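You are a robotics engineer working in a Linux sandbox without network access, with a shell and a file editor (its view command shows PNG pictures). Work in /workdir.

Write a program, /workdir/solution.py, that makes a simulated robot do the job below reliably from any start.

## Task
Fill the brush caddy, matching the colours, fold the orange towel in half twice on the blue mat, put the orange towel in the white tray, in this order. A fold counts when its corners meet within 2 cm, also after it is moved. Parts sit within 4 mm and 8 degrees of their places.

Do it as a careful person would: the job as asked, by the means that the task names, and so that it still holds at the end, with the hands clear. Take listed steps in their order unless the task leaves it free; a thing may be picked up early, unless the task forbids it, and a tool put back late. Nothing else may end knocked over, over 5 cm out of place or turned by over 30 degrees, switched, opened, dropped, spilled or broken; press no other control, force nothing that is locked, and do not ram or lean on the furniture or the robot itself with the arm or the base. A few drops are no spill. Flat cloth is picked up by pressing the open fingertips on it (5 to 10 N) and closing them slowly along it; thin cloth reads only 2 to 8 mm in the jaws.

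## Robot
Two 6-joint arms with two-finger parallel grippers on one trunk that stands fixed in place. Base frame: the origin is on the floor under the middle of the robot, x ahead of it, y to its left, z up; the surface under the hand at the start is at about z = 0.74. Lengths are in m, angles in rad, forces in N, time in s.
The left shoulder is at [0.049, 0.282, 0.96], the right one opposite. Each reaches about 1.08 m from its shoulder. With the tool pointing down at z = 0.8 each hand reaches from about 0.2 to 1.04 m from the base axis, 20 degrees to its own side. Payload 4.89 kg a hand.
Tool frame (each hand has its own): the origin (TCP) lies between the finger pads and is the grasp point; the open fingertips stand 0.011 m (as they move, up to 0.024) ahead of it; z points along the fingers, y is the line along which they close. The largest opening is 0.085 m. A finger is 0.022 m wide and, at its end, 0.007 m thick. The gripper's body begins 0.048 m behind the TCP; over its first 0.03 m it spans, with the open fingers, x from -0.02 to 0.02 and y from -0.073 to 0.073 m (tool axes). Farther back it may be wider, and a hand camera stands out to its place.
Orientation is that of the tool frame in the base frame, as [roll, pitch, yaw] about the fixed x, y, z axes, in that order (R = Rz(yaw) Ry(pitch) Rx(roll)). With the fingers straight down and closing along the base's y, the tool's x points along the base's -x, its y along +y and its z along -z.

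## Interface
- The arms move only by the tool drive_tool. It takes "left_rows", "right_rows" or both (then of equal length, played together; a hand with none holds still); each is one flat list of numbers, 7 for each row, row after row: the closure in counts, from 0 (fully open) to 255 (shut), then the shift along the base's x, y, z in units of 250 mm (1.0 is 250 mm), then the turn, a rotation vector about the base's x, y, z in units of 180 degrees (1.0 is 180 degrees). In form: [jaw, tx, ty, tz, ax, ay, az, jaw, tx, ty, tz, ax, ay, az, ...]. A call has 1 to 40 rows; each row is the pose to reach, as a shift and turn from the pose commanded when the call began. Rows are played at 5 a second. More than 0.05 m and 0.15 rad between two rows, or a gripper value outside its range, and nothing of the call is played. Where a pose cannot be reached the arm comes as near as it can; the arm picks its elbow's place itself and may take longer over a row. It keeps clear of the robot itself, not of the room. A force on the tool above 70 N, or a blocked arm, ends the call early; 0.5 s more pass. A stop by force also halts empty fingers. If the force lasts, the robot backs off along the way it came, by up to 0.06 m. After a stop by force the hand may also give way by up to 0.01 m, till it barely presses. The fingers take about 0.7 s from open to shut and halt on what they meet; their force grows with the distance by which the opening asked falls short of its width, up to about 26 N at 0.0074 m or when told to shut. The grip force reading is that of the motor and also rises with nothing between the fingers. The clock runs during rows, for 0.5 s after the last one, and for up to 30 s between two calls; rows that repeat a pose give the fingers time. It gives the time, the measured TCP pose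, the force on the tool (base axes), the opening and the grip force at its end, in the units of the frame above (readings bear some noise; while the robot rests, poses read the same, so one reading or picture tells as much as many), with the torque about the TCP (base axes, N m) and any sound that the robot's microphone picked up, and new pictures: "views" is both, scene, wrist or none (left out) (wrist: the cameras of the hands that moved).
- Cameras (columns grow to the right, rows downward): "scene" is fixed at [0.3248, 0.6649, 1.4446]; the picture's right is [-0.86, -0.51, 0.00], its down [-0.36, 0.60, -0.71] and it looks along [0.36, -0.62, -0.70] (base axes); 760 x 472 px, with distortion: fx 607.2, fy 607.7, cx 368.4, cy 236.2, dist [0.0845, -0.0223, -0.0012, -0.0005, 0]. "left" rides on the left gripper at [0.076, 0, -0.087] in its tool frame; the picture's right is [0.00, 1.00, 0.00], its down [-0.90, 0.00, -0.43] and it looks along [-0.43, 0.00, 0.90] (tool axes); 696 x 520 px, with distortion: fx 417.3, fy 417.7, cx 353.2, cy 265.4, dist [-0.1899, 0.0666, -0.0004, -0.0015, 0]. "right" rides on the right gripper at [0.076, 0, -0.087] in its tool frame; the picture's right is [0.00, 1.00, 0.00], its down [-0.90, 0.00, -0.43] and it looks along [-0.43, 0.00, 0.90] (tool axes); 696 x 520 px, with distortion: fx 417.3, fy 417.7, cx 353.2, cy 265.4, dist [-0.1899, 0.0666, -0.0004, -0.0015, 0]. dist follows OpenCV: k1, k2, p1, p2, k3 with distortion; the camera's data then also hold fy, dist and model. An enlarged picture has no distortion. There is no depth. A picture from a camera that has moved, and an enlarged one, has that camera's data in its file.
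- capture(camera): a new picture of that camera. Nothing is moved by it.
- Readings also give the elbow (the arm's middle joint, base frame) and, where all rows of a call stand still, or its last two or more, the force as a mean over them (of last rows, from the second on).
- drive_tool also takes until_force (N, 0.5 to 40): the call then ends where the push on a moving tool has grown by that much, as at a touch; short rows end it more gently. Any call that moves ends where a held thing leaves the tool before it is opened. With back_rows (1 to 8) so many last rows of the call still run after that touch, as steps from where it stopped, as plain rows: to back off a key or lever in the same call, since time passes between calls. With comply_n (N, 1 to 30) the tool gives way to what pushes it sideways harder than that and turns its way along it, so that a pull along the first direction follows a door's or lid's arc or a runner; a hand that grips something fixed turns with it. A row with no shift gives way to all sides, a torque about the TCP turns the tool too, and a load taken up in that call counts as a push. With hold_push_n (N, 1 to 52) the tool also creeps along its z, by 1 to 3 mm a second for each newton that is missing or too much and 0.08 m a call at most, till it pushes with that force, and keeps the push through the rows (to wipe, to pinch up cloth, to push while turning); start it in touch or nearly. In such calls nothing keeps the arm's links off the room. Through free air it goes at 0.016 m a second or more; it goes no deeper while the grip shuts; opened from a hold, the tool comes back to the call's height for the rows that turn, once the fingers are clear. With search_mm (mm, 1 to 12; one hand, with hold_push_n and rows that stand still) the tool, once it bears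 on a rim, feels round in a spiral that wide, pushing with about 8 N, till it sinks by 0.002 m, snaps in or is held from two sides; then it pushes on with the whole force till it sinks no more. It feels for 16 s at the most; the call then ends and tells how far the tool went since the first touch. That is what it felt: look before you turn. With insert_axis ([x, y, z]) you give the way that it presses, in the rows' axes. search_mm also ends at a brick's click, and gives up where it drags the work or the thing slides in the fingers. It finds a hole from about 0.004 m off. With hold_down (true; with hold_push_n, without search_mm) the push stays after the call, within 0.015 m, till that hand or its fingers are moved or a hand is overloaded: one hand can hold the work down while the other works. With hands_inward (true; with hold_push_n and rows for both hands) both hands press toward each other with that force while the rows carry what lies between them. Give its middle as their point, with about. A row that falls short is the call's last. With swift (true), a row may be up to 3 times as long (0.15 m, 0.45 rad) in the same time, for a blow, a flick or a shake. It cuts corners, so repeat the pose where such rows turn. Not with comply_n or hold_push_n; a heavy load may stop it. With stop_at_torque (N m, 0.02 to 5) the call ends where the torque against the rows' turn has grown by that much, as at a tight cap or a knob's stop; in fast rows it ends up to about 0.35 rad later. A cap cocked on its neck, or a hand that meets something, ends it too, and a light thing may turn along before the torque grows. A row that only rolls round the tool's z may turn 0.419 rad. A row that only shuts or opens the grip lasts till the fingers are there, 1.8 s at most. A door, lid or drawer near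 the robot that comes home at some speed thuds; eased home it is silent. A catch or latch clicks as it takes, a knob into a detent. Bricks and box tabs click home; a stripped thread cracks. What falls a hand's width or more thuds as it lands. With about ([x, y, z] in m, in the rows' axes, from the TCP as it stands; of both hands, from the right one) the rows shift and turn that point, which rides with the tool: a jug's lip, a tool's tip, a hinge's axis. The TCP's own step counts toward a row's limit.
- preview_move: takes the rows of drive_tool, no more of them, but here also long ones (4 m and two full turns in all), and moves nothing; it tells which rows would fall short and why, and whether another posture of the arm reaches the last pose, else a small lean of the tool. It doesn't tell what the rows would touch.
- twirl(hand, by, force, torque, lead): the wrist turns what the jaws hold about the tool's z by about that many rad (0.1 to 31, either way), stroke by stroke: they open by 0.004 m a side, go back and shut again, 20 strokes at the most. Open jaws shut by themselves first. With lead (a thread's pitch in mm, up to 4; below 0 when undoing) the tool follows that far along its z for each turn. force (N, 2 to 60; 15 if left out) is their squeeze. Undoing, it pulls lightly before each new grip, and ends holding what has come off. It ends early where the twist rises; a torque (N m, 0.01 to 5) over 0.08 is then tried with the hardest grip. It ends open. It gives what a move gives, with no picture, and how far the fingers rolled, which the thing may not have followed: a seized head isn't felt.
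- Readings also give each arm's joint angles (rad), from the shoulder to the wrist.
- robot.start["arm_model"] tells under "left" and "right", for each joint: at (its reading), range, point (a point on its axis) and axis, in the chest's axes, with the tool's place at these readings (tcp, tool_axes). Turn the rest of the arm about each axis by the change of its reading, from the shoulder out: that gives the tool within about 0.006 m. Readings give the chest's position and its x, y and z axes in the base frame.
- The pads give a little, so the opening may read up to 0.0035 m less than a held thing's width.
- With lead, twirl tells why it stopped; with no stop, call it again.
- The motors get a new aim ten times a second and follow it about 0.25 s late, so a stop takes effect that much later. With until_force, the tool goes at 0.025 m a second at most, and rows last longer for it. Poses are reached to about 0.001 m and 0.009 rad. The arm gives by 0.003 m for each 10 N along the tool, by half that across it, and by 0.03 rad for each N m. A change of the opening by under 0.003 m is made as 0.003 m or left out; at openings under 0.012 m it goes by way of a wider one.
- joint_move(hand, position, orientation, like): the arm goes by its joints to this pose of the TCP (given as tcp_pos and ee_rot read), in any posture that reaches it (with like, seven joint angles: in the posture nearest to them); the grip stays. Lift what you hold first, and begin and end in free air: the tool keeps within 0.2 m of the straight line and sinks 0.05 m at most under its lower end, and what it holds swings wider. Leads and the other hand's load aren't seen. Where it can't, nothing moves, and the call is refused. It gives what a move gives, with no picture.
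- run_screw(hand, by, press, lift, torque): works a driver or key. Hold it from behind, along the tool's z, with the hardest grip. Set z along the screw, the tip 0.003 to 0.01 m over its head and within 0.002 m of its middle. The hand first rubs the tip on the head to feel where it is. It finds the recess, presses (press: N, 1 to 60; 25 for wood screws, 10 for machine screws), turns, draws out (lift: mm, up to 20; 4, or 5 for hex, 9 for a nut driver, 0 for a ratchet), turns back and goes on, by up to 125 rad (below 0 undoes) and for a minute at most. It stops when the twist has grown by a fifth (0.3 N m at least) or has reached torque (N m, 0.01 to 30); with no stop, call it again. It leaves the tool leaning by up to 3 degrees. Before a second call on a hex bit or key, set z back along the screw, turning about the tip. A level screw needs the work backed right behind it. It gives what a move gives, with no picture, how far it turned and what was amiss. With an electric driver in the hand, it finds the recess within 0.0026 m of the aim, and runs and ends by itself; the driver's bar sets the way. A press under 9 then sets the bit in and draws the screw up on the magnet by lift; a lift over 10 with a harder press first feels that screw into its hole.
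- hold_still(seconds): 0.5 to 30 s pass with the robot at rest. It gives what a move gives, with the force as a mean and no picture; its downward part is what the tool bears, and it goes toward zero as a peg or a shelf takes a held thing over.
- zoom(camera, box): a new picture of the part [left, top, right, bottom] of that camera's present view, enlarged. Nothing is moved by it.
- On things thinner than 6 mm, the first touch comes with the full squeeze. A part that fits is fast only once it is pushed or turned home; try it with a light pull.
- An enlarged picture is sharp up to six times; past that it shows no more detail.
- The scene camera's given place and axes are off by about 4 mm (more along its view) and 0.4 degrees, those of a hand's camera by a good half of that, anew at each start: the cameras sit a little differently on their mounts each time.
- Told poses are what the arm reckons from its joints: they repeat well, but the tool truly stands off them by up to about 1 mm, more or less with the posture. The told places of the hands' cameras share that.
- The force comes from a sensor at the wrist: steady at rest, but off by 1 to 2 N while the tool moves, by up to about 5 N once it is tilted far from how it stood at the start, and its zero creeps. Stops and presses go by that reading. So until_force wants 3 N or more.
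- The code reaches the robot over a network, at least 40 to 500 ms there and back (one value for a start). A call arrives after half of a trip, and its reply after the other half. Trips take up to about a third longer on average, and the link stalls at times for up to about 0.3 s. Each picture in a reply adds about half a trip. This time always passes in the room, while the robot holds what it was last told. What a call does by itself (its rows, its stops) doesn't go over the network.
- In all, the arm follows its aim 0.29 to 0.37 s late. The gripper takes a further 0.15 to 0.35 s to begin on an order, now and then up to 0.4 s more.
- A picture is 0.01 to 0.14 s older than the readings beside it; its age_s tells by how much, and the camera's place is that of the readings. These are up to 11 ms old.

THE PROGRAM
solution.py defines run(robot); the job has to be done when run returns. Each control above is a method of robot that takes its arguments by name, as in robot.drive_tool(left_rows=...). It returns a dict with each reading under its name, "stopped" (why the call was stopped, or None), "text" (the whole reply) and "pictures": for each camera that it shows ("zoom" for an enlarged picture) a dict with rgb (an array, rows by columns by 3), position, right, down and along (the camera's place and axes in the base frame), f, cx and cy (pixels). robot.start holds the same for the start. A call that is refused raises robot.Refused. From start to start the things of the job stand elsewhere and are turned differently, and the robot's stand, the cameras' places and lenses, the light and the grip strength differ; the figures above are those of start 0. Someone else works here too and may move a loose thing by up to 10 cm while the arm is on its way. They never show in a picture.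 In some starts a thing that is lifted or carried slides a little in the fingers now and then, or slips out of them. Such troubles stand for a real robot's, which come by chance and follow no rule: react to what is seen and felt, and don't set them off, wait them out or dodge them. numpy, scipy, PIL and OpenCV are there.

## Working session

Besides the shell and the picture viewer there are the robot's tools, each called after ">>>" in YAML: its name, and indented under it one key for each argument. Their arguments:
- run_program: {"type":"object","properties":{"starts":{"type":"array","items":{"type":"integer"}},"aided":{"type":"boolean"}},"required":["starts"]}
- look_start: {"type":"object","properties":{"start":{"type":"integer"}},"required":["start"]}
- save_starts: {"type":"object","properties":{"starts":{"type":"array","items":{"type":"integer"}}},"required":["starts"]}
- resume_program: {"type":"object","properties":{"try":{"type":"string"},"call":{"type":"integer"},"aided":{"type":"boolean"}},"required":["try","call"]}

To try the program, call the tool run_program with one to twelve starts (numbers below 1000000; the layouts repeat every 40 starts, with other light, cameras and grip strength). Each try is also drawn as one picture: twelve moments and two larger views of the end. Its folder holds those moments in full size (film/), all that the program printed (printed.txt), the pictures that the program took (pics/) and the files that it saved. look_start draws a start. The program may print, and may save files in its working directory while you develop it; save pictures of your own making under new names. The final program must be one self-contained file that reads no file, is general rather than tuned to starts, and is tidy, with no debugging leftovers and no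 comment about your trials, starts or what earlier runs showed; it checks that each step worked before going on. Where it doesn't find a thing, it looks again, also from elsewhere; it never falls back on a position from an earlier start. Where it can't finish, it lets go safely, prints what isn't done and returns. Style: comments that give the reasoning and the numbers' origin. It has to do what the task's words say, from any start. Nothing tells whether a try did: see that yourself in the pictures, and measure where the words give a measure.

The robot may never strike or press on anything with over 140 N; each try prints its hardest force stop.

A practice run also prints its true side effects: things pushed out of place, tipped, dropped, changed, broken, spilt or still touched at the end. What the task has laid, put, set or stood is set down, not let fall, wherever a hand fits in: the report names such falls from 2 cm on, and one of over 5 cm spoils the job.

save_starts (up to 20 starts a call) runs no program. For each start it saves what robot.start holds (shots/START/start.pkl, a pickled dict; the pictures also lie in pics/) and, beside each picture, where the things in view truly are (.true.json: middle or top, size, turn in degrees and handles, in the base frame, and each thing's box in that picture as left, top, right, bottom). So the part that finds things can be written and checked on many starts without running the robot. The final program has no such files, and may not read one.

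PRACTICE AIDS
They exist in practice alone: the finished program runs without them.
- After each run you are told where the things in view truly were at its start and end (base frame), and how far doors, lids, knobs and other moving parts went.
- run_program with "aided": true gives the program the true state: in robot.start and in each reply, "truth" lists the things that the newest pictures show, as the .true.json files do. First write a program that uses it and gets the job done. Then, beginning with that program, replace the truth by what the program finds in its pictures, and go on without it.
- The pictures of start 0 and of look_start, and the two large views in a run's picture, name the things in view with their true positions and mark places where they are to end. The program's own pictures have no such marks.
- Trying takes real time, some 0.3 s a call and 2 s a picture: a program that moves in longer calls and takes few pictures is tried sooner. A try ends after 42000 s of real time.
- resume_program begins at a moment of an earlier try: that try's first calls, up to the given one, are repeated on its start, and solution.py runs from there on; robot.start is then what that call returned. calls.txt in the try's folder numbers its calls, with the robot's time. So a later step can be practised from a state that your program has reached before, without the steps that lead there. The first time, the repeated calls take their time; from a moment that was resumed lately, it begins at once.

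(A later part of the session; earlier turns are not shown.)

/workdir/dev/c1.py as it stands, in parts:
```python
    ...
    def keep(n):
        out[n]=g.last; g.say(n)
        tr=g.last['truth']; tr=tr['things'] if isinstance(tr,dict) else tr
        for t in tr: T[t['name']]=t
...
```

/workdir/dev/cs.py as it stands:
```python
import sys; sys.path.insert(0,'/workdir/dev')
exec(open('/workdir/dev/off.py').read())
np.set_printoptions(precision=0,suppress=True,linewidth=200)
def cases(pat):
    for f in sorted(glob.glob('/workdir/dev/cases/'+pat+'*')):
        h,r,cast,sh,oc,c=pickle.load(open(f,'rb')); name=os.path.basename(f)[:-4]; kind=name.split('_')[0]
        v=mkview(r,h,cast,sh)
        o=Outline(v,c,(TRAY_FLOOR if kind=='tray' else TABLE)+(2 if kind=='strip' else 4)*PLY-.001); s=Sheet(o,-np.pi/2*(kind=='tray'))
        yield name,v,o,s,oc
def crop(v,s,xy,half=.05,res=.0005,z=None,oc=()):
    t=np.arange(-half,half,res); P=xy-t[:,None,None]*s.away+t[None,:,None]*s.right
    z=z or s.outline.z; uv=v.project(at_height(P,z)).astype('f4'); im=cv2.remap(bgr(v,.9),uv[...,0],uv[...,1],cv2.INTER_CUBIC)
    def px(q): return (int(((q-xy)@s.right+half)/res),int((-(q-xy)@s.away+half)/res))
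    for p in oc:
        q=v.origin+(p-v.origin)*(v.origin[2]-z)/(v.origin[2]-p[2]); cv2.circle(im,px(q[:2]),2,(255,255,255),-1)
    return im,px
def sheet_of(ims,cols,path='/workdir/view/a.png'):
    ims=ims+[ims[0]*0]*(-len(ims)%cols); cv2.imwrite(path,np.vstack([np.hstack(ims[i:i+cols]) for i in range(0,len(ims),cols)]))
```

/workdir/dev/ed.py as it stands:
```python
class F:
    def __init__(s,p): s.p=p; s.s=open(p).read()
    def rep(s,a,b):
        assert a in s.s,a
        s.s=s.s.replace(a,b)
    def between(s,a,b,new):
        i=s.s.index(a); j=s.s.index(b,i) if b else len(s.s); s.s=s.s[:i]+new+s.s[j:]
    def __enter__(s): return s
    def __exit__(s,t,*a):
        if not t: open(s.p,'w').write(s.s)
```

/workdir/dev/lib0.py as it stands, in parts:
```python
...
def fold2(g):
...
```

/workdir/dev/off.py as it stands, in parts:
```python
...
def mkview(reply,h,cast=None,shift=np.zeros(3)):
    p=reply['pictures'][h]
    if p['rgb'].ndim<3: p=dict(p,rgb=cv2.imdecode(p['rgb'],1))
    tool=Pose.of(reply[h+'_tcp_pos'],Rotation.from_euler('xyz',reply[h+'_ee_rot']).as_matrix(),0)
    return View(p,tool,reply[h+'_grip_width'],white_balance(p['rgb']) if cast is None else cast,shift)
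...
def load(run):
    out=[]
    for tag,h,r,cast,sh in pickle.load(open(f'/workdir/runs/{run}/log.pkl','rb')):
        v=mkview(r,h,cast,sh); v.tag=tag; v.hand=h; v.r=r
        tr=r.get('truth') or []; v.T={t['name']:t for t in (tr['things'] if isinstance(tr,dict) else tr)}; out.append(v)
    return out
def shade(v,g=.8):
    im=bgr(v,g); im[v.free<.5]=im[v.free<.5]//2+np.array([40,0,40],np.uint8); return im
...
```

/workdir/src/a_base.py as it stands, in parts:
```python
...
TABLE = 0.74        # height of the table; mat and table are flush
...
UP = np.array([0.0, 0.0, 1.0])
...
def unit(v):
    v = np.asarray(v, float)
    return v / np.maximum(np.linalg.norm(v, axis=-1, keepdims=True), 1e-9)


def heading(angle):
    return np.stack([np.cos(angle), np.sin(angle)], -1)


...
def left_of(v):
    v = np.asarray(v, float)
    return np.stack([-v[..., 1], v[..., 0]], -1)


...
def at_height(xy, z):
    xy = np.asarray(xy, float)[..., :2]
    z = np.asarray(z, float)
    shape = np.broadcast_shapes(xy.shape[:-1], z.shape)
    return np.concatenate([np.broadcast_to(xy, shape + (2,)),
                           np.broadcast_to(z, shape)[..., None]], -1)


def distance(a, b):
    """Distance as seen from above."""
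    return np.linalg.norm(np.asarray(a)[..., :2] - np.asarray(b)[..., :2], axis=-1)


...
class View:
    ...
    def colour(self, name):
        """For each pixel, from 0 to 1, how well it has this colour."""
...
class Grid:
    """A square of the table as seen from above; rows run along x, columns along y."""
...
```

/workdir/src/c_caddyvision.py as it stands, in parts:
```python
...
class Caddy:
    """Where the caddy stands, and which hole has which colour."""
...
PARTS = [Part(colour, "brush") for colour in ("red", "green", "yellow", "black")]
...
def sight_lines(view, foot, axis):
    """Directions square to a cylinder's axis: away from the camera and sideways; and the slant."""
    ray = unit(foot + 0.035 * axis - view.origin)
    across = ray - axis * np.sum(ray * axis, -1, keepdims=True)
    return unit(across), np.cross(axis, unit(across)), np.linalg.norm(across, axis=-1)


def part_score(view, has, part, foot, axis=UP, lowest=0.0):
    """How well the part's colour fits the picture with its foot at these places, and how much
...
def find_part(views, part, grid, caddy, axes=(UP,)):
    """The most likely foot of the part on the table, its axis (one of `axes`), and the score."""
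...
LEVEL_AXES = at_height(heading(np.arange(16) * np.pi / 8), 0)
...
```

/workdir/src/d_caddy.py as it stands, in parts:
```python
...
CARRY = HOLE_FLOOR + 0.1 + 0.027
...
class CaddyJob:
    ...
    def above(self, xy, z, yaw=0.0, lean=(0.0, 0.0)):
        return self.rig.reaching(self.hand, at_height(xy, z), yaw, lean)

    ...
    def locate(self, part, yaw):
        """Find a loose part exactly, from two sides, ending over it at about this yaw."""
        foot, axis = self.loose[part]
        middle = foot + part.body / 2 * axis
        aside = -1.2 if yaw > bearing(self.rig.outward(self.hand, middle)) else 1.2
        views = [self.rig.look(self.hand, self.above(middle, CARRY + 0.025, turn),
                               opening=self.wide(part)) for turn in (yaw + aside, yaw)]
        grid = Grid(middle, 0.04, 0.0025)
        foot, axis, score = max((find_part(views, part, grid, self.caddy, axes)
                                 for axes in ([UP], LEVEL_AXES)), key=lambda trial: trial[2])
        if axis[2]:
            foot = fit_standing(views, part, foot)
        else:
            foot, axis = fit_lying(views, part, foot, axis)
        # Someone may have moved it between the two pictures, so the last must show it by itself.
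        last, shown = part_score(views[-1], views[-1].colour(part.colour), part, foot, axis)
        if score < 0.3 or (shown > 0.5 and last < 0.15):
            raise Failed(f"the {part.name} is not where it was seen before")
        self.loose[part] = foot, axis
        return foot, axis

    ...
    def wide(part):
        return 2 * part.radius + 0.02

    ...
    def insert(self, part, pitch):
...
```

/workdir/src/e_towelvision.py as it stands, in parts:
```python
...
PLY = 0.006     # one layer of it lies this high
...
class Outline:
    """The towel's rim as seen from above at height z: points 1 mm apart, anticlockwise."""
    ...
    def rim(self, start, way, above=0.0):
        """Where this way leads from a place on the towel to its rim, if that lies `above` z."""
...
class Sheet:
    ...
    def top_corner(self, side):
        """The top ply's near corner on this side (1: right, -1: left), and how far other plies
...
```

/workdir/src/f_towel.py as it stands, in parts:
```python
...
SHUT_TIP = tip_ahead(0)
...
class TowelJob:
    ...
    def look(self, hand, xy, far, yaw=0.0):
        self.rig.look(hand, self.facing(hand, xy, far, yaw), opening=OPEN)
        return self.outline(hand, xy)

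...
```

```bash
cd /workdir && cat > dev/s54.py <<'E'
exec(open('/workdir/dev/off.py').read())
np.set_printoptions(precision=3)
L=pickle.load(open('runs/078_start199/log.pkl','rb')); last=None
for i,(tag,h,r,cast,sh) in enumerate(L):
    if not 95<r['time_s']<330: continue
    T={t['name']:t for t in (r['truth']['things'] if isinstance(r['truth'],dict) else r['truth'])}
    b=T.get('black dauber brush')
    if tag!=last: print(i,'%.0f'%r['time_s'],tag,np.array(r['left_tcp_pos'])[:2],b and np.array(b['centre']))
    last=tag
E
python3 dev/s54.py; cat src/c_caddyvision.py | sed -n 1,260p
```

```text
19 97 put_in/insert [0.659 0.302] [0.891 0.156 0.784]
21 110 put_in [0.658 0.3  ] [0.891 0.156 0.784]
22 114 put_in/locate [0.892 0.156] [0.891 0.156 0.784]
24 120 survey [0.505 0.091] [0.891 0.156 0.784]
27 131 survey/inspect_caddy [0.696 0.35 ] [0.891 0.156 0.784]
28 138 put_in/locate [0.488 0.224] [0.891 0.156 0.784]
30 151 put_in/insert [0.737 0.399] [0.891 0.156 0.784]
32 164 put_in [0.736 0.399] [0.891 0.156 0.784]
33 167 put_in/locate [0.579 0.188] [0.891 0.156 0.784]
35 180 put_in/insert [0.714 0.289] [0.891 0.156 0.784]
37 193 put_in [0.713 0.288] [0.891 0.156 0.784]
38 197 put_in/locate [0.892 0.157] [0.891 0.156 0.784]
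40 211 survey [ 0.554 -0.01 ] [0.891 0.156 0.784]
43 222 survey/inspect_caddy [0.698 0.35 ] [0.891 0.156 0.784]
44 227 put_in/locate [0.892 0.156] [0.891 0.156 0.784]
46 232 survey [0.586 0.098] [0.891 0.156 0.784]
49 243 survey/inspect_caddy [0.697 0.351] [0.891 0.156 0.784]
50 248 put_in/locate [0.892 0.156] [0.891 0.156 0.784]
52 254 survey [0.49 0.04] [0.891 0.156 0.784]
55 265 survey/inspect_caddy [0.698 0.35 ] [0.891 0.156 0.784]
56 270 put_in/locate [0.891 0.156] [0.891 0.156 0.784]
58 276 survey [0.6   0.018] [0.891 0.156 0.784]
61 287 survey/inspect_caddy [0.697 0.351] [0.891 0.156 0.784]
62 292 put_in/locate [0.892 0.155] [0.891 0.156 0.784]
64 298 survey [0.534 0.109] [0.891 0.156 0.784]
67 308 survey/inspect_caddy [0.698 0.351] [0.891 0.156 0.784]
68 314 put_in/locate [0.892 0.156] [0.891 0.156 0.784]
70 320 survey [ 0.522 -0.003] [0.891 0.156 0.784]
# ---------------------------------------------------------------- seeing the caddy and its parts

# The caddy, measured in pictures from above: a wooden block with two rows of three holes.
# Each hole has a coloured ring 6 mm wide. Listed: place along and across, and radius.
CADDY_HALF = np.array([0.085, 0.0575])
CADDY_TOP = TABLE + 0.036
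HOLES = np.array([(-0.056, -0.028, 0.0132), (0.0, -0.028, 0.0132), (0.056, -0.028, 0.0132),
                  (-0.056, 0.028, 0.0183), (0.0, 0.028, 0.0132), (0.056, 0.028, 0.0183)])
RING = 0.006
FILLED_TOP = TABLE + 0.108      # the cap of a bottle that stands in it


class Caddy:
    """Where the caddy stands, and which hole has which colour."""

    def __init__(self, xy, yaw, colours=None):
        self.xy, self.yaw, self.colours = np.array(xy), float(yaw), colours

    def place(self, local):
        along = heading(self.yaw)
        local = np.asarray(local)
        return self.xy + local[..., :1] * along + local[..., 1:2] * left_of(along)

    def hole(self, colour):
        return self.place(HOLES[self.colours.index(colour), :2])

    def gap(self, xy):
        """How far outside the block these places lie (below 0: inside)."""
        along = heading(self.yaw)
        local = np.stack([(xy - self.xy) @ along, (xy - self.xy) @ left_of(along)], -1)
        over = np.abs(local) - CADDY_HALF
        return np.linalg.norm(np.maximum(over, 0), axis=-1) + np.minimum(over.max(-1), 0)

    def clearance(self, points):
        """The least level gap between these points and the block with all its holes filled."""
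        low, high = (points[points[:, 2] < top + 0.005, :2] for top in (CADDY_TOP, FILLED_TOP))
        to_parts = distance(high[:, None], self.place(HOLES[:, :2])) - HOLES[:, 2]
        return min(self.gap(low).min(initial=0.1), to_parts.min(initial=0.1))

    def hull(self, top=FILLED_TOP):
        corners = self.place(CADDY_HALF * np.array([(1, 1), (1, -1), (-1, 1), (-1, -1)]))
        return at_height(corners[:, None], [TABLE, top]).reshape(-1, 3)

    def circles(self, widen):
        """Points and outward normals of a circle round each hole, `widen` off its edge."""
        out = heading(np.linspace(0, 2 * np.pi, 36, endpoint=False))
        xy = self.place(HOLES[:, :2])[:, None] + (HOLES[:, 2, None, None] + widen) * out
        return at_height(xy, CADDY_TOP), at_height(np.broadcast_to(out, xy.shape), 0)

    def outline(self):
        """Points and normals of all edges of the top."""
        points, normals = np.concatenate([self.circles(0), self.circles(RING)], 1).reshape(2, -1, 3)
        sides = heading(np.arange(4) * np.pi / 2)[:, None]
        border = (sides + np.linspace(-0.95, 0.95, 30)[:, None] * left_of(sides)) * CADDY_HALF
        out = np.repeat(self.place(sides) - self.xy, 30, 1)
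        return (np.concatenate([points, at_height(self.place(border), CADDY_TOP).reshape(-1, 3)]),
                np.concatenate([normals, at_height(out, 0).reshape(-1, 3)]))


def caddy_template(yaw, step):
    """What the top should show, turned by `yaw`: weights for wood and for coloured rings."""
    xy = Grid(np.zeros(2), 0.11, step).xy
    local = np.stack([xy @ heading(yaw), xy @ left_of(heading(yaw))], -1)
    off_hole = np.min([distance(local, hole) - hole[2] for hole in HOLES], 0)
    off_block = (np.abs(local) - CADDY_HALF).max(-1)
    rings = (off_hole > 0) & (off_hole < RING)
    face = (off_hole > RING) & (off_block < 0)
    round_it = (off_block > 0) & (off_block < 0.008)
    return face - 1.0 * rings - 0.5 * round_it, rings - 0.5 * face


def fit_caddy(view, caddy):
    """Set the edges of rings and block on the picture's edges. Gives the caddy and how well
    the part of it that shows fits, from 0 to 1; a true fit gives 0.5 to 0.6."""
    def score(place):
        return view.edge(*Caddy(place[:2], place[2]).outline()).sum()

    place, total = climb(score, [*caddy.xy, caddy.yaw], [0.001, 0.001, 0.015], 4)
    caddy = Caddy(place[:2], place[2], caddy.colours)
    fit = total / max(view.sample(view.free, caddy.outline()[0]).sum(), 60)
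    if caddy.colours:
        # The holes repeat, so a caddy moved by just one hole would fit but for its colours.
        rings = [(view.sample(view.colour(colour) * view.free, ring), view.sample(view.free, ring))
                 for colour, ring in zip(caddy.colours, caddy.circles(RING / 2)[0])
                 if colour != "black"]
        right, shown = np.sum(rings, (0, 2))
        fit *= ramp((right + 3) / (shown + 3), 0.3, 0.6)
    return caddy, fit


def find_caddy(view, near, reach):
    """The caddy within `reach` of `near` and how well it fits, from 0 to 1."""
    grid = Grid(near, reach + 0.11, 0.002)
    top = at_height(grid.xy, CADDY_TOP)
    paints = np.max([view.colour(part.colour) for part in PARTS if part.colour != "black"], 0)
    wood = view.sample(view.colour("wood") * ramp(view.sat, 0.68, 0.56) * view.free, top)
    paint = view.sample(paints * view.free, top)
    trials = []
    for yaw in np.radians(np.arange(0, 360, 4)):
        for_wood, for_paint = caddy_template(yaw, grid.step)
        xy, score = grid.best(grid.match(wood, for_wood) + grid.match(paint, for_paint))
        trials.append((score, *xy, yaw))
    score, x, y, yaw = max(trials)
    # The block looks nearly the same turned half round; only the rings' sizes tell.
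    both = [fit_caddy(view, Caddy((x, y), yaw + turn)) for turn in (0, np.pi)]
    return max(both, key=lambda found: found[1])[0], score


def read_ring_colours(view, caddy):
    """The colour of each hole, or None if some ring doesn't show its colour."""
    rings = caddy.circles(RING / 2)[0]
    match = np.zeros((len(HOLES), len(PARTS)))
    for k, part in enumerate(PARTS):
        # The black ring shines grey under a lamp, so it is told by having no colour.
        has = ramp(view.sat, 0.4, 0.25) if part.colour == "black" else view.colour(part.colour)
        fits = np.abs(HOLES[:, 2] - part.radius) < 0.003
        match[:, k] = view.sample(has * view.free, rings).mean(1) * fits
    holes, parts = optimize.linear_sum_assignment(-match)
    return [PARTS[k].colour for k in parts] if match[holes, parts].min() > 0.25 else None


class Part:
    """A brush or bottle: a coloured cylinder, with bristles or a cap from `body` up to `height`."""

    def __init__(self, colour, kind):
        self.colour, self.name = colour, f"{colour} {kind}"
        # Measured in side views. A bottle's lowest 10 mm are clear, so its colour begins higher.
        # It is gripped high on the body, so that the fingers stay over its neighbours in the caddy.
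        sizes = {"brush": (0.012, 0.0, 0.07, 0.088, 0.055),
                 "bottle": (0.0173, 0.01, 0.072, 0.1, 0.06)}
        self.radius, self.clear, self.body, self.height, self.grip = sizes[kind]

    def hull(self, foot, axis=UP):
        """Points round both ends."""
        across = unit(np.cross(axis, [0.6, 0.7, 0.4]))
        turn = heading(np.linspace(0, 2 * np.pi, 12, endpoint=False))
        rim = (self.radius + 0.001) * turn @ [across, np.cross(axis, across)]
        return np.concatenate([foot + rim, foot + self.height * axis + rim])


PARTS = [Part(colour, "brush") for colour in ("red", "green", "yellow", "black")]
PARTS += [Part(colour, "bottle") for colour in ("teal", "purple")]
TOP_RADIUS = 0.0112     # of the bristles and of the cap alike


def sight_lines(view, foot, axis):
    """Directions square to a cylinder's axis: away from the camera and sideways; and the slant."""
    ray = unit(foot + 0.035 * axis - view.origin)
    across = ray - axis * np.sum(ray * axis, -1, keepdims=True)
    return unit(across), np.cross(axis, unit(across)), np.linalg.norm(across, axis=-1)


def part_score(view, has, part, foot, axis=UP, lowest=0.0):
    """How well the part's colour fits the picture with its foot at these places, and how much
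    of it shows there. What is nearer its foot than `lowest` is hidden."""
    away, side, slant = sight_lines(view, foot, axis)
    r = part.radius
    along = np.linspace(max(part.clear, lowest) + 0.006, part.body - 0.006, 4)

    def ribs(offsets, along=along):
        return np.stack([foot + offset + t * axis for offset in offsets for t in along], -2)

    body = ribs([r * (np.sin(a) * side - np.cos(a) * away) for a in (-0.8, 0, 0.8)])
    free = view.sample(view.free, body)
    score = (view.sample(has, body) * free).sum(-1) / np.maximum(free.sum(-1), 1)
    not_there = [(0.8, ribs([(r + 0.005) * side, -(r + 0.005) * side]))]
    if not lowest:
        not_there.append((0.3, ribs([-(r + 0.002) * away], [-0.004, -0.01])))
    if part.colour != "black":      # bristles may be black
        not_there.append((0.3, ribs([0 * away], [part.height])))
    for weight, points in not_there:
        score -= weight * view.sample(has, points).mean(-1)
    # Seen along its axis, a part shows next to nothing of its side.
    return score, free.mean(-1) * ramp(slant, 0.03, 0.25)


def joint_score(views, maps, part, foot, axis=UP, lowest=0.0):
    """The part's score over several pictures, each counting as far as it shows the part."""
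    scores, shown = np.swapaxes([part_score(view, has, part, foot, axis, lowest)
                                 for view, has in zip(views, maps)], 0, 1)
    return (scores * shown).sum(0) / (shown.sum(0) + 0.2)


def colour_maps(views, part):
    return [view.colour(part.colour) * view.free for view in views]


def find_part(views, part, grid, caddy, axes=(UP,)):
    """The most likely foot of the part on the table, its axis (one of `axes`), and the score."""
    maps, trials = colour_maps(views, part), []
    for axis in axes:
        height = TABLE + part.radius * (1 - axis[2])
        feet = at_height(grid.xy - part.body / 2 * axis[:2], height)    # the grid is of middles
        score = joint_score(views, maps, part, feet, axis)
        xy, score = grid.best(score * (caddy.gap(grid.xy) > part.radius - 0.004))
        trials.append((at_height(xy - part.body / 2 * axis[:2], height), axis, score))
    return max(trials, key=lambda trial: trial[2])


LEVEL_AXES = at_height(heading(np.arange(16) * np.pi / 8), 0)


def outline_score(view, has, part, foot, axis=UP):
    """How well the part's two side lines lie on edges of the picture, with its colour inside."""
    out = sight_lines(view, foot, axis)[1] * np.array([1, -1])[:, None, None]
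    along = np.linspace(part.clear + 0.004, part.body - 0.008, 14)[:, None]
    points = foot + along * axis + part.radius * out
    return (view.edge(points, out) * (0.3 + view.sample(has, points - 0.003 * out))).mean()


def fit_standing(views, part, foot):
    """The exact foot of a standing part; each picture fixes it across its line of sight."""
    maps = [view.colour(part.colour) for view in views]

    def score(xy):
        return np.mean([outline_score(view, has, part, at_height(xy, TABLE))
                        for view, has in zip(views, maps)])

    trials = Grid(foot, 0.005, 0.001).xy.reshape(-1, 2)
    return at_height(climb(score, max(trials, key=score), [0.0005, 0.0005], 2)[0], TABLE)


def fit_lying(views, part, foot, axis):
    """The exact foot and axis of a lying part. Its top is the end that shows bristles or a cap."""
    maps = colour_maps(views, part)
    middle = foot + part.body / 2 * axis

    def laid(place):
        axis = at_height(heading(place[2]), 0)
        return at_height(place[:2], foot[2]) - part.body / 2 * axis, axis

    def score(place):
        lines = [outline_score(view, has, part, *laid(place)) for view, has in zip(views, maps)]
        return joint_score(views, maps, part, *laid(place)) + np.mean(lines)

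    def busy_top(foot, axis):
        across = np.cross(UP, axis)
        along = np.linspace(part.body + 0.005, part.height - 0.003, 8)[:, None, None]
        aside = np.linspace(-TOP_RADIUS - 0.001, TOP_RADIUS + 0.001, 40)[:, None]
        points = foot + along * axis + aside * across
        return np.mean([view.edge(points, across).mean() for view in views])

    both = [laid(climb(score, [*middle[:2], bearing(axis) + turn], [0.004, 0.004, 0.1])[0])
            for turn in (0, np.pi)]
    return max(both, key=lambda found: busy_top(*found))


MAT_HALF = 0.21     # the mat is square and lies square to the robot


def find_mat(views, near, reach):
    """The mat's middle: where blue and the towel's orange fill its square. And the score."""
    grid = Grid(near, reach + MAT_HALF + 0.04, 0.005)
    table = at_height(grid.xy, TABLE)
    seen = sum(view.sample((2 * np.maximum(view.colour("blue"), view.colour("orange")) - 1)
                           * view.free, table) for view in views)
    inside = np.abs(Grid(np.zeros(2), MAT_HALF + 0.04, grid.step).xy).max(-1) <= MAT_HALF
    return grid.best(grid.match(np.clip(seen, -1, 1), 2.0 * inside - 1))
```

```bash
cd /workdir && cat > dev/s54.py <<'E'
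exec(open('/workdir/dev/cs.py').read())
np.set_printoptions(precision=3)
L=pickle.load(open('runs/078_start199/log.pkl','rb')); ims=[]; part=PARTS[3]; cad=Caddy((.698,.349),np.radians(-102))
for i in (22,38,44):
    vs=[mkview(L[j][2],'left',L[j][3],L[j][4]) for j in (i,i+1)]
    g=Grid(np.array([.891,.156]),.04,.0025)
    print([find_part(vs,part,g,cad,a) for a in ([UP],LEVEL_AXES)],[np.array(part_score(v,v.colour('black'),part,np.array([.891,.156,TABLE]))) for v in vs])
    if i==22:
      for v in vs:
        ims.append(cv2.resize(shade(v),(400,300))); ims.append(cv2.resize(np.dstack([np.uint8(255*v.colour('black'))]*3),(400,300)))
sheet_of(ims,4)
E
python3 dev/s54.py; grep -n -A32 "def colour" src/a_base.py
```

```text
[(array([0.896, 0.161, 0.74 ]), array([0., 0., 1.]), 0.3890947049314325), (array([0.878, 0.109, 0.752]), array([0.383, 0.924, 0.   ]), 0.3944718024947426)] [array([0.662, 1.   ]), array([0.118, 1.   ])]
[(array([0.893, 0.164, 0.74 ]), array([0., 0., 1.]), 0.3908122263171456), (array([0.912, 0.191, 0.752]), array([-0.383, -0.924,  0.   ]), 0.4259978641163219)] [array([0.65, 1.  ]), array([0.135, 1.   ])]
[(array([0.896, 0.161, 0.74 ]), array([0., 0., 1.]), 0.3993553194132718), (array([0.878, 0.116, 0.752]), array([0.383, 0.924, 0.   ]), 0.37455392832105805)] [array([0.663, 1.   ]), array([0.112, 1.   ])]
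207:    def colour(self, name):
208-        """For each pixel, from 0 to 1, how well it has this colour."""
209-        if name in ("black", "dark"):
210-            grey = self.val[(self.sat < 0.15) & (self.free > 0)]
211-            share = self.val / (np.percentile(grey, 70) if grey.size > 500 else np.median(self.val))
212-            has = ramp(share, 0.5, 0.25) * ramp(self.sat, 0.45, 0.3)
213-            return (has if name == "black" else ramp(share, 0.35, 0.2)).astype(np.float32)
214-        hue, tolerance, least = COLOURS[name]
215-        off = np.abs((self.hue - hue + 180) % 360 - 180)
216-        return ramp(off, 1.25 * tolerance, 0.75 * tolerance) * ramp(self.sat, 0.7 * least, least)
217-
218-    def edge(self, points, normals):
219-        """Strength of the colour step across an outline, at each of its points (0 to 1)."""
220-        pixel = np.linalg.norm(points - self.origin, axis=-1, keepdims=True) / self.focal[0]
221-        sides = np.stack([points + normals * pixel, points - normals * pixel])
222-        outer, inner = self.sample(self.log, sides)
223-        step = np.linalg.norm(outer - inner, axis=-1)
224-        return step / (step + 0.4) * self.sample(self.free, sides).min(0)
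225-
226-
227-class Grid:
228-    """A square of the table as seen from above; rows run along x, columns along y."""
229-
230-    def __init__(self, centre, half, step):
231-        self.step = step
232-        ticks = np.arange(-round(half / step), round(half / step) + 1) * step
233-        self.xy = np.stack(np.meshgrid(ticks, ticks, indexing="ij"), -1) + centre[:2]
234-
235-    def best(self, score):
236-        index = np.unravel_index(np.argmax(score), score.shape)
237-        return self.xy[index], float(score[index])
238-
239-    def match(self, image, template):
```

View /workdir/view/a.png

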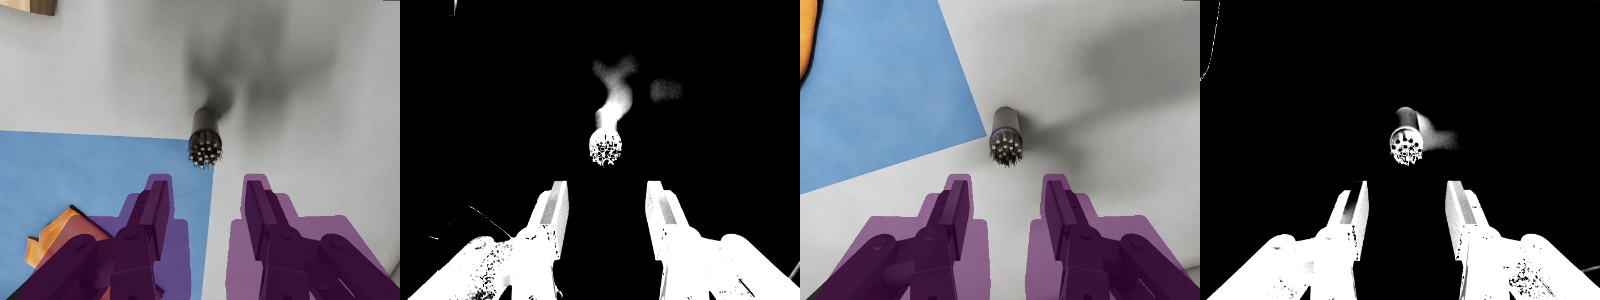

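```bash
cd /workdir && cat > dev/s55.py <<'E'
exec(open('/workdir/dev/cs.py').read())
np.set_printoptions(precision=2); part=PARTS[3]; R=[]
os.makedirs('dev/black',exist_ok=True)
for run in sorted(glob.glob('runs/0[4-7]*/log.pkl')):
    if os.path.getsize(run)>150e6: continue
    L=pickle.load(open(run,'rb')); keep=[]
    for tag,h,r,cast,sh in L:
        if h!='left' or not r.get('truth'): continue
        T={t['name']:t for t in (r['truth']['things'] if isinstance(r['truth'],dict) else r['truth'])}; b=T.get('black dauber brush')
        if not b or abs(b['centre'][2]-.784)>.001 or 'insert' in tag: continue
        foot=at_height(np.array(b['centre']),TABLE); o=np.array(r['pictures'][h]['position'])
        if distance(o,foot)>.25 or o[2]>1.05: continue
        v=mkview(r,h,cast,sh); s,w=part_score(v,v.colour('black')*v.free,part,foot)
        own='locate' in tag and distance(np.array(r['left_tcp_pos']),foot)<.02
        if w>.8: R.append((np.degrees(np.arcsin(sight_lines(v,foot,UP)[2])),s,own)); keep.append((r,cast,sh,foot,own))
    if keep: pickle.dump(keep,open('dev/black/'+run.split('/')[1]+'.pkl','wb'))
R=np.array(R)
for a,b in((0,17),(17,22),(22,27),(27,32),(32,38),(38,60)):
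    m=(R[:,0]>a)&(R[:,0]<=b); print(a,b,m.sum(),R[m,2].sum(),np.percentile(R[m,1],[0,5,25,50,90]))
E
python3 dev/s55.py; du -sh dev/black; ls dev/black | wc -l
```

```text
0 17 7 1.0 [0.14 0.17 0.3  0.42 0.65]
17 22 58 55.0 [0.11 0.13 0.56 0.66 0.79]
22 27 9 0.0 [0.68 0.71 0.77 0.82 0.89]
27 32 14 0.0 [0.66 0.73 0.78 0.88 0.96]
32 38 7 0.0 [0.76 0.79 0.85 0.93 0.98]
38 60 12 0.0 [0.75 0.75 0.89 0.95 1.  ]
13M	dev/black
20
```

```bash
cd /workdir && python3 - <<'E'
import sys; sys.path.insert(0,'dev')
from ed import F
with F('src/d_caddy.py') as f:
    f.rep('''        views = [self.rig.look(self.hand, self.above(middle, CARRY + 0.025, turn),
                               opening=self.wide(part)) for turn in (yaw + aside, yaw)]
''','''        # From right above, the black handle mirrors the table and looks grey.
        back = 0.035 * (part.colour == "black")
        stands = [self.above(middle[:2] - back * heading(turn), CARRY + 0.025, turn)
                  for turn in (yaw + aside, yaw)]
        views = [self.rig.look(self.hand, stand, opening=self.wide(part)) for stand in stands]
''')
E
cat > dev/s56.py <<'E'
exec(open('/workdir/dev/cs.py').read())
R=[]
for pat in sys.argv[1:]:
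 for run in sorted(glob.glob('runs/'+pat+'*')):
  if not os.path.exists(run+'/log.pkl'): continue
  L=pickle.load(open(run+'/log.pkl','rb')); d=None
  for i,(tag,h,r,cast,sh) in enumerate(L):
    if not(('fold_across' in tag and h=='left') or d): continue
    T={t['name']:t for t in (r['truth']['things'] if isinstance(r['truth'],dict) else r['truth'])}; oc=np.array(T['orange towel']['own_corners'])
    v=mkview(r,h,cast,sh); rot=Rotation.from_euler('xyz',r['right_ee_rot']).as_matrix(); tip=r['right_tcp_pos']+rot[:,2]*SHUT_TIP
    try:
      if not d:
        away=unit(-rot[:2,0]); right=-left_of(away); M=1e3*np.array([away,right]).T
        c3,c2=np.argsort(oc[:,2])[:2]; ref=tip[:2]+.09*right; d=dict(run=run[5:],looks=[],w=1e3*r['right_grip_width'])
        d['end']=1e3*(Outline(v,ref-.1*right,TABLE+.011).rim(ref-.035*away-.1*right,right)-ref)@right
      ol=Outline(v,ref-.1*right,TABLE+.011); cr=[1e3*(ol.rim(ref+a*away-.1*right,-right,PLY)-ref)@right for a in (-.035,0,.07)]
      idx=[(c2+2)%4,(c3+2)%4,c2,c3]
      if h=='left': d['looks'].append([1e3*(tip[:2]-ref)@right,*cr]); d['held']=np.c_[(oc[idx,:2]-ref)@M,1e3*(oc[idx,2]-TABLE)]; d['pic']=(r,cast,sh)
      else: d['fin']=(oc[idx,:2]-ref)@M; d['c3']=c3; R.append(d); d=None
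    except Failed: d=None
pickle.dump(R,open('dev/fold2.pkl','wb')); print(len(R))
E
python3 dev/s56.py 078 06 
cat > dev/s57.py <<'E'
import pickle,numpy as np
np.set_printoptions(precision=2,suppress=True,linewidth=200)
R=[d for d in pickle.load(open('dev/fold2.pkl','rb')) if np.ptp(d['fin'],axis=0).max()<30 and abs(d['fin'][3,1]-d['held'][3,1])<4]
y=np.array([d['fin'][:2,1].mean()-d['fin'][2:,1].mean()-d['looks'][-1][0] for d in R]); tip=np.array([d['looks'][-1][0] for d in R])
print(len(R),'now',(y+tip).mean(),(y+tip).std(),'open',y.mean(),y.std(),np.sort(y).round())
F=dict(end=[d['end'] for d in R],w=[d['w'] for d in R],odd=[d['c3']%2 for d in R],held=[d['held'][0,1]-d['looks'][-1][0] for d in R])
for k in range(3):
    F['cr%d'%k]=[2*d['looks'][-1][k+1]-d['looks'][-1][0] for d in R]; F['cs%d'%k]=[2*d['looks'][min(1,len(d['looks'])-1)][k+1]-d['looks'][min(1,len(d['looks'])-1)][0] for d in R]
for ks in [[k] for k in F]+[['end','cr0'],['end','cr2'],['end','cs0'],['end','cs2'],['end','cs2','odd']]:
    A=np.c_[np.array([F[k] for k in ks]).T,np.ones(len(y))]; c=np.linalg.lstsq(A,y,rcond=None)[0]; print(ks,c,(y-A@c).std().round(2))
print([(d['run'][:3],round(v)) for d,v in zip(R,y)])
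x=np.array([d['fin'][:,0]-d['fin'][0,0] for d in R]); print(x.mean(0),x.std(0))
E
python3 dev/s57.py
```

```text
42
40 now -2.3847143065525387 6.532429439480478 open 44.846949568863096 3.6280886755892006 [38. 39. 39. 39. 40. 40. 41. 41. 41. 42. 43. 43. 44. 44. 44. 44. 44. 44. 44. 44. 44. 44. 44. 45. 45. 45. 46. 47. 48. 48. 48. 49. 49. 49. 50. 50. 50. 50. 51. 51.]
['end'] [-0.73 44.99] 3.41
['w'] [-0.57 49.29] 3.51
['odd'] [ 3.73 42.42] 3.16
['held'] [ 0.19 49.75] 3.4
['cr0'] [  0.33 133.13] 3.0
['cs0'] [  0.41 153.5 ] 2.87
['cr1'] [  0.33 132.27] 3.01
['cs1'] [  0.39 147.53] 3.03
['cr2'] [  0.26 114.12] 3.28
['cs2'] [  0.29 118.81] 3.38
['end', 'cr0'] [ -0.9    0.36 141.61] 2.59
['end', 'cr2'] [ -1.12   0.36 140.47] 2.73
['end', 'cs0'] [ -1.1    0.49 175.42] 2.22
['end', 'cs2'] [ -1.2    0.45 162.23] 2.8
['end', 'cs2', 'odd'] [ -0.88   0.41   2.48 148.48] 2.59
[('078', 44), ('078', 46), ('078', 50), ('078', 48), ('078', 45), ('078', 39), ('078', 49), ('078', 38), ('078', 51), ('078', 45), ('068', 50), ('068', 39), ('068', 41), ('068', 44), ('068', 44), ('068', 44), ('068', 41), ('068', 44), ('068', 44), ('068', 41), ('069', 44), ('069', 48), ('069', 40), ('069', 42), ('069', 47), ('069', 44), ('069', 44), ('069', 50), ('069', 45), ('069', 44), ('069', 44), ('069', 48), ('069', 43), ('069', 39), ('069', 49), ('069', 43), ('069', 50), ('069', 51), ('069', 49), ('069', 40)]
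[ 0.    0.33  0.08 -0.8 ] [0.   3.81 4.44 3.84]
```

```bash
cd /workdir && cat >> dev/s57.py <<'E'
ok=[i for i,d in enumerate(R) if len(d['looks'])>1 and d['looks'][1][0]>-70]
L=np.array([R[i]['end']-R[i]['looks'][1][1] for i in ok]); print(len(ok),'L',L.mean(),L.std(),L.min(),L.max(),'K',(y[ok]+L).mean(),(y[ok]+L).std(),np.polyfit(L,y[ok],1),np.mean([R[i]['looks'][1][0] for i in ok]))
E
python3 dev/s57.py | tail -1; python3 dev/s43.py 078 076 077; cat > dev/s58.py <<'E'
exec(open('/workdir/dev/cs.py').read())
R=[];ims=[]
for pat in ('tray_068','tray_069','tray_07'):
  for name,v,o,s,oc in cases(pat):
    top=s.top_corner(1)[0]; t=(oc[:,2]-.5*distance(oc,top)).argmax(); nb=sorted([(t+1)%4,(t-1)%4],key=lambda i:-oc[i,2]); q=oc[[t,nb[0],(t+2)%4,nb[1]]]
    x=(q[1:,:2]-q[0,:2])@s.away; D=[(o.rim(top+.12*s.away-a*s.right,s.away)-top)@s.away for a in (.01,.04,.08,.12)]
    R.append([t/1e3,*x,*D,spatial.distance.pdist(q[:,:2]).max()])
    if x[2]>.009 and len(ims)<5: ims.append(crop(v,s,s.centre,.1,.000625,oc=oc)[0])
R=1e3*np.array(R); print(R[np.argsort(R[:,3])].T); sheet_of(ims,5)
E
python3 dev/s58.py
```

```text
40 L 165.80586951716364 2.7128729671623835 158.10837973334844 171.182240833198 K 210.65281908602674 2.2321034225642395 [ -1.06 219.9 ] -65.41392027278866
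[[  0.   0.   0.   0.   0.   0.   0.   0.   0.   0.   0.   0.   0.   0.   0.   0.   0.   0.   0.   0.   0.   0.   0.   0.   0.   0.   0.   0.   0.   0.   0.   0.   3.   1.   1.   3.   0.   0.   3.
    0.   1.   2.   0.   2.   0.   3.   3.   3.   3.   0.   1.   3.   3.   3.]
 [ -6.  -3.  -0.  -2.  -2.  -1.  -2.  -2.  -1.   1.  -2.  -2.  -1.  -1.  14.   0.  -1.  -1.   1.   0.  -0.  -2.  -0.  -0.   1.  -0.   1.   0.   0.   4.  -2.   0.   7.   8.   3.   7.   0.  -1.   5.
    5.   8.   5.   0.   4.   5.   2.   7.   8.   3.   6.  -0.   2.  -4.   3.]
 [ -5.  -4.  -5.  -6.  -3.  -3.  -4.  -4.  -3.  -2.  -5.  -5.  -5.  -3.  16.  -1.  -2.  -2.  -3.  -2.  -2.   2.  -3.  -1.  -1.  -1.  -1.  -1.  -1.  -0.  -2.   3.   5.  10.   3.   4.   3.   3.   2.
    6.   9.   8.   5.  10.   6.   7.   6.   9.   4.  16.   6.   8.  -0.  12.]
 [ -7.  -7.  -7.  -7.  -6.  -6.  -6.  -6.  -6.  -6.  -6.  -5.  -5.  -5.  -2.  -2.  -2.  -2.  -1.  -1.  -1.  -1.  -1.  -1.  -1.  -1.  -1.  -1.  -1.  -0.   1.   2.   3.   3.   3.   3.   4.   4.   5.
    5.   7.   7.   7.   9.   9.  11.  11.  12.  13.  14.  18.  20.  23.  24.]
 [146. 149. 148. 149. 148. 148. 148. 148. 150. 152. 150. 150. 151. 147. 153. 150. 150. 150. 150. 149. 149. 151. 150. 150. 150. 150. 150. 150. 150. 153. 148. 148. 150. 160. 148. 152. 150. 149. 151.
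  153. 149. 147. 152. 154. 154. 148. 147. 152. 146. 150. 152. 147. 141. 147.]
 [144. 150. 149. 149. 150. 150. 150. 149. 150. 150. 149. 149. 149. 148. 158. 151. 151. 151. 149. 151. 151. 147. 146. 151. 151. 151. 151. 150. 150. 150. 148. 148. 155. 158. 152. 156. 150. 148. 155.
  151. 156. 154. 150. 153. 152. 154. 155. 158. 151. 153. 151. 152. 145. 151.]
 [144. 148. 145. 149. 148. 147. 147. 148. 148. 150. 149. 149. 150. 147. 159. 151. 151. 151. 149. 151. 151. 148. 146. 151. 150. 152. 152. 151. 151. 151. 148. 149. 154. 158. 152. 157. 152. 150. 154.
  153. 155. 154. 152. 155. 153. 154. 159. 158. 150. 153. 152. 153. 145. 151.]
 [145. 149. 145. 149. 148. 148. 148. 148. 150. 152. 150. 151. 151. 147. 161. 153. 152. 153. 152. 154. 153. 150. 150. 154. 153. 154. 154. 153. 153. 152. 150. 151. 156. 159. 153. 158. 152. 151. 156.
  154. 156. 154. 153. 154. 154. 153. 158. 159. 152. 155. 158. 155. 150. 154.]
 [ 20.  19.  14.  22.  18.  19.  18.  18.  19.  17.  22.  22.  22.  18.  22.  14.  15.  15.  14.  15.  15.  14.  14.  15.  15.  15.  15.  15.  14.  12.  12.  14.  23.  23.  21.  16.  19.  13.  12.
   19.  21.  18.  19.  21.  18.  14.  12.  21.  15.  21.  18.  20.  29.  24.]]
```

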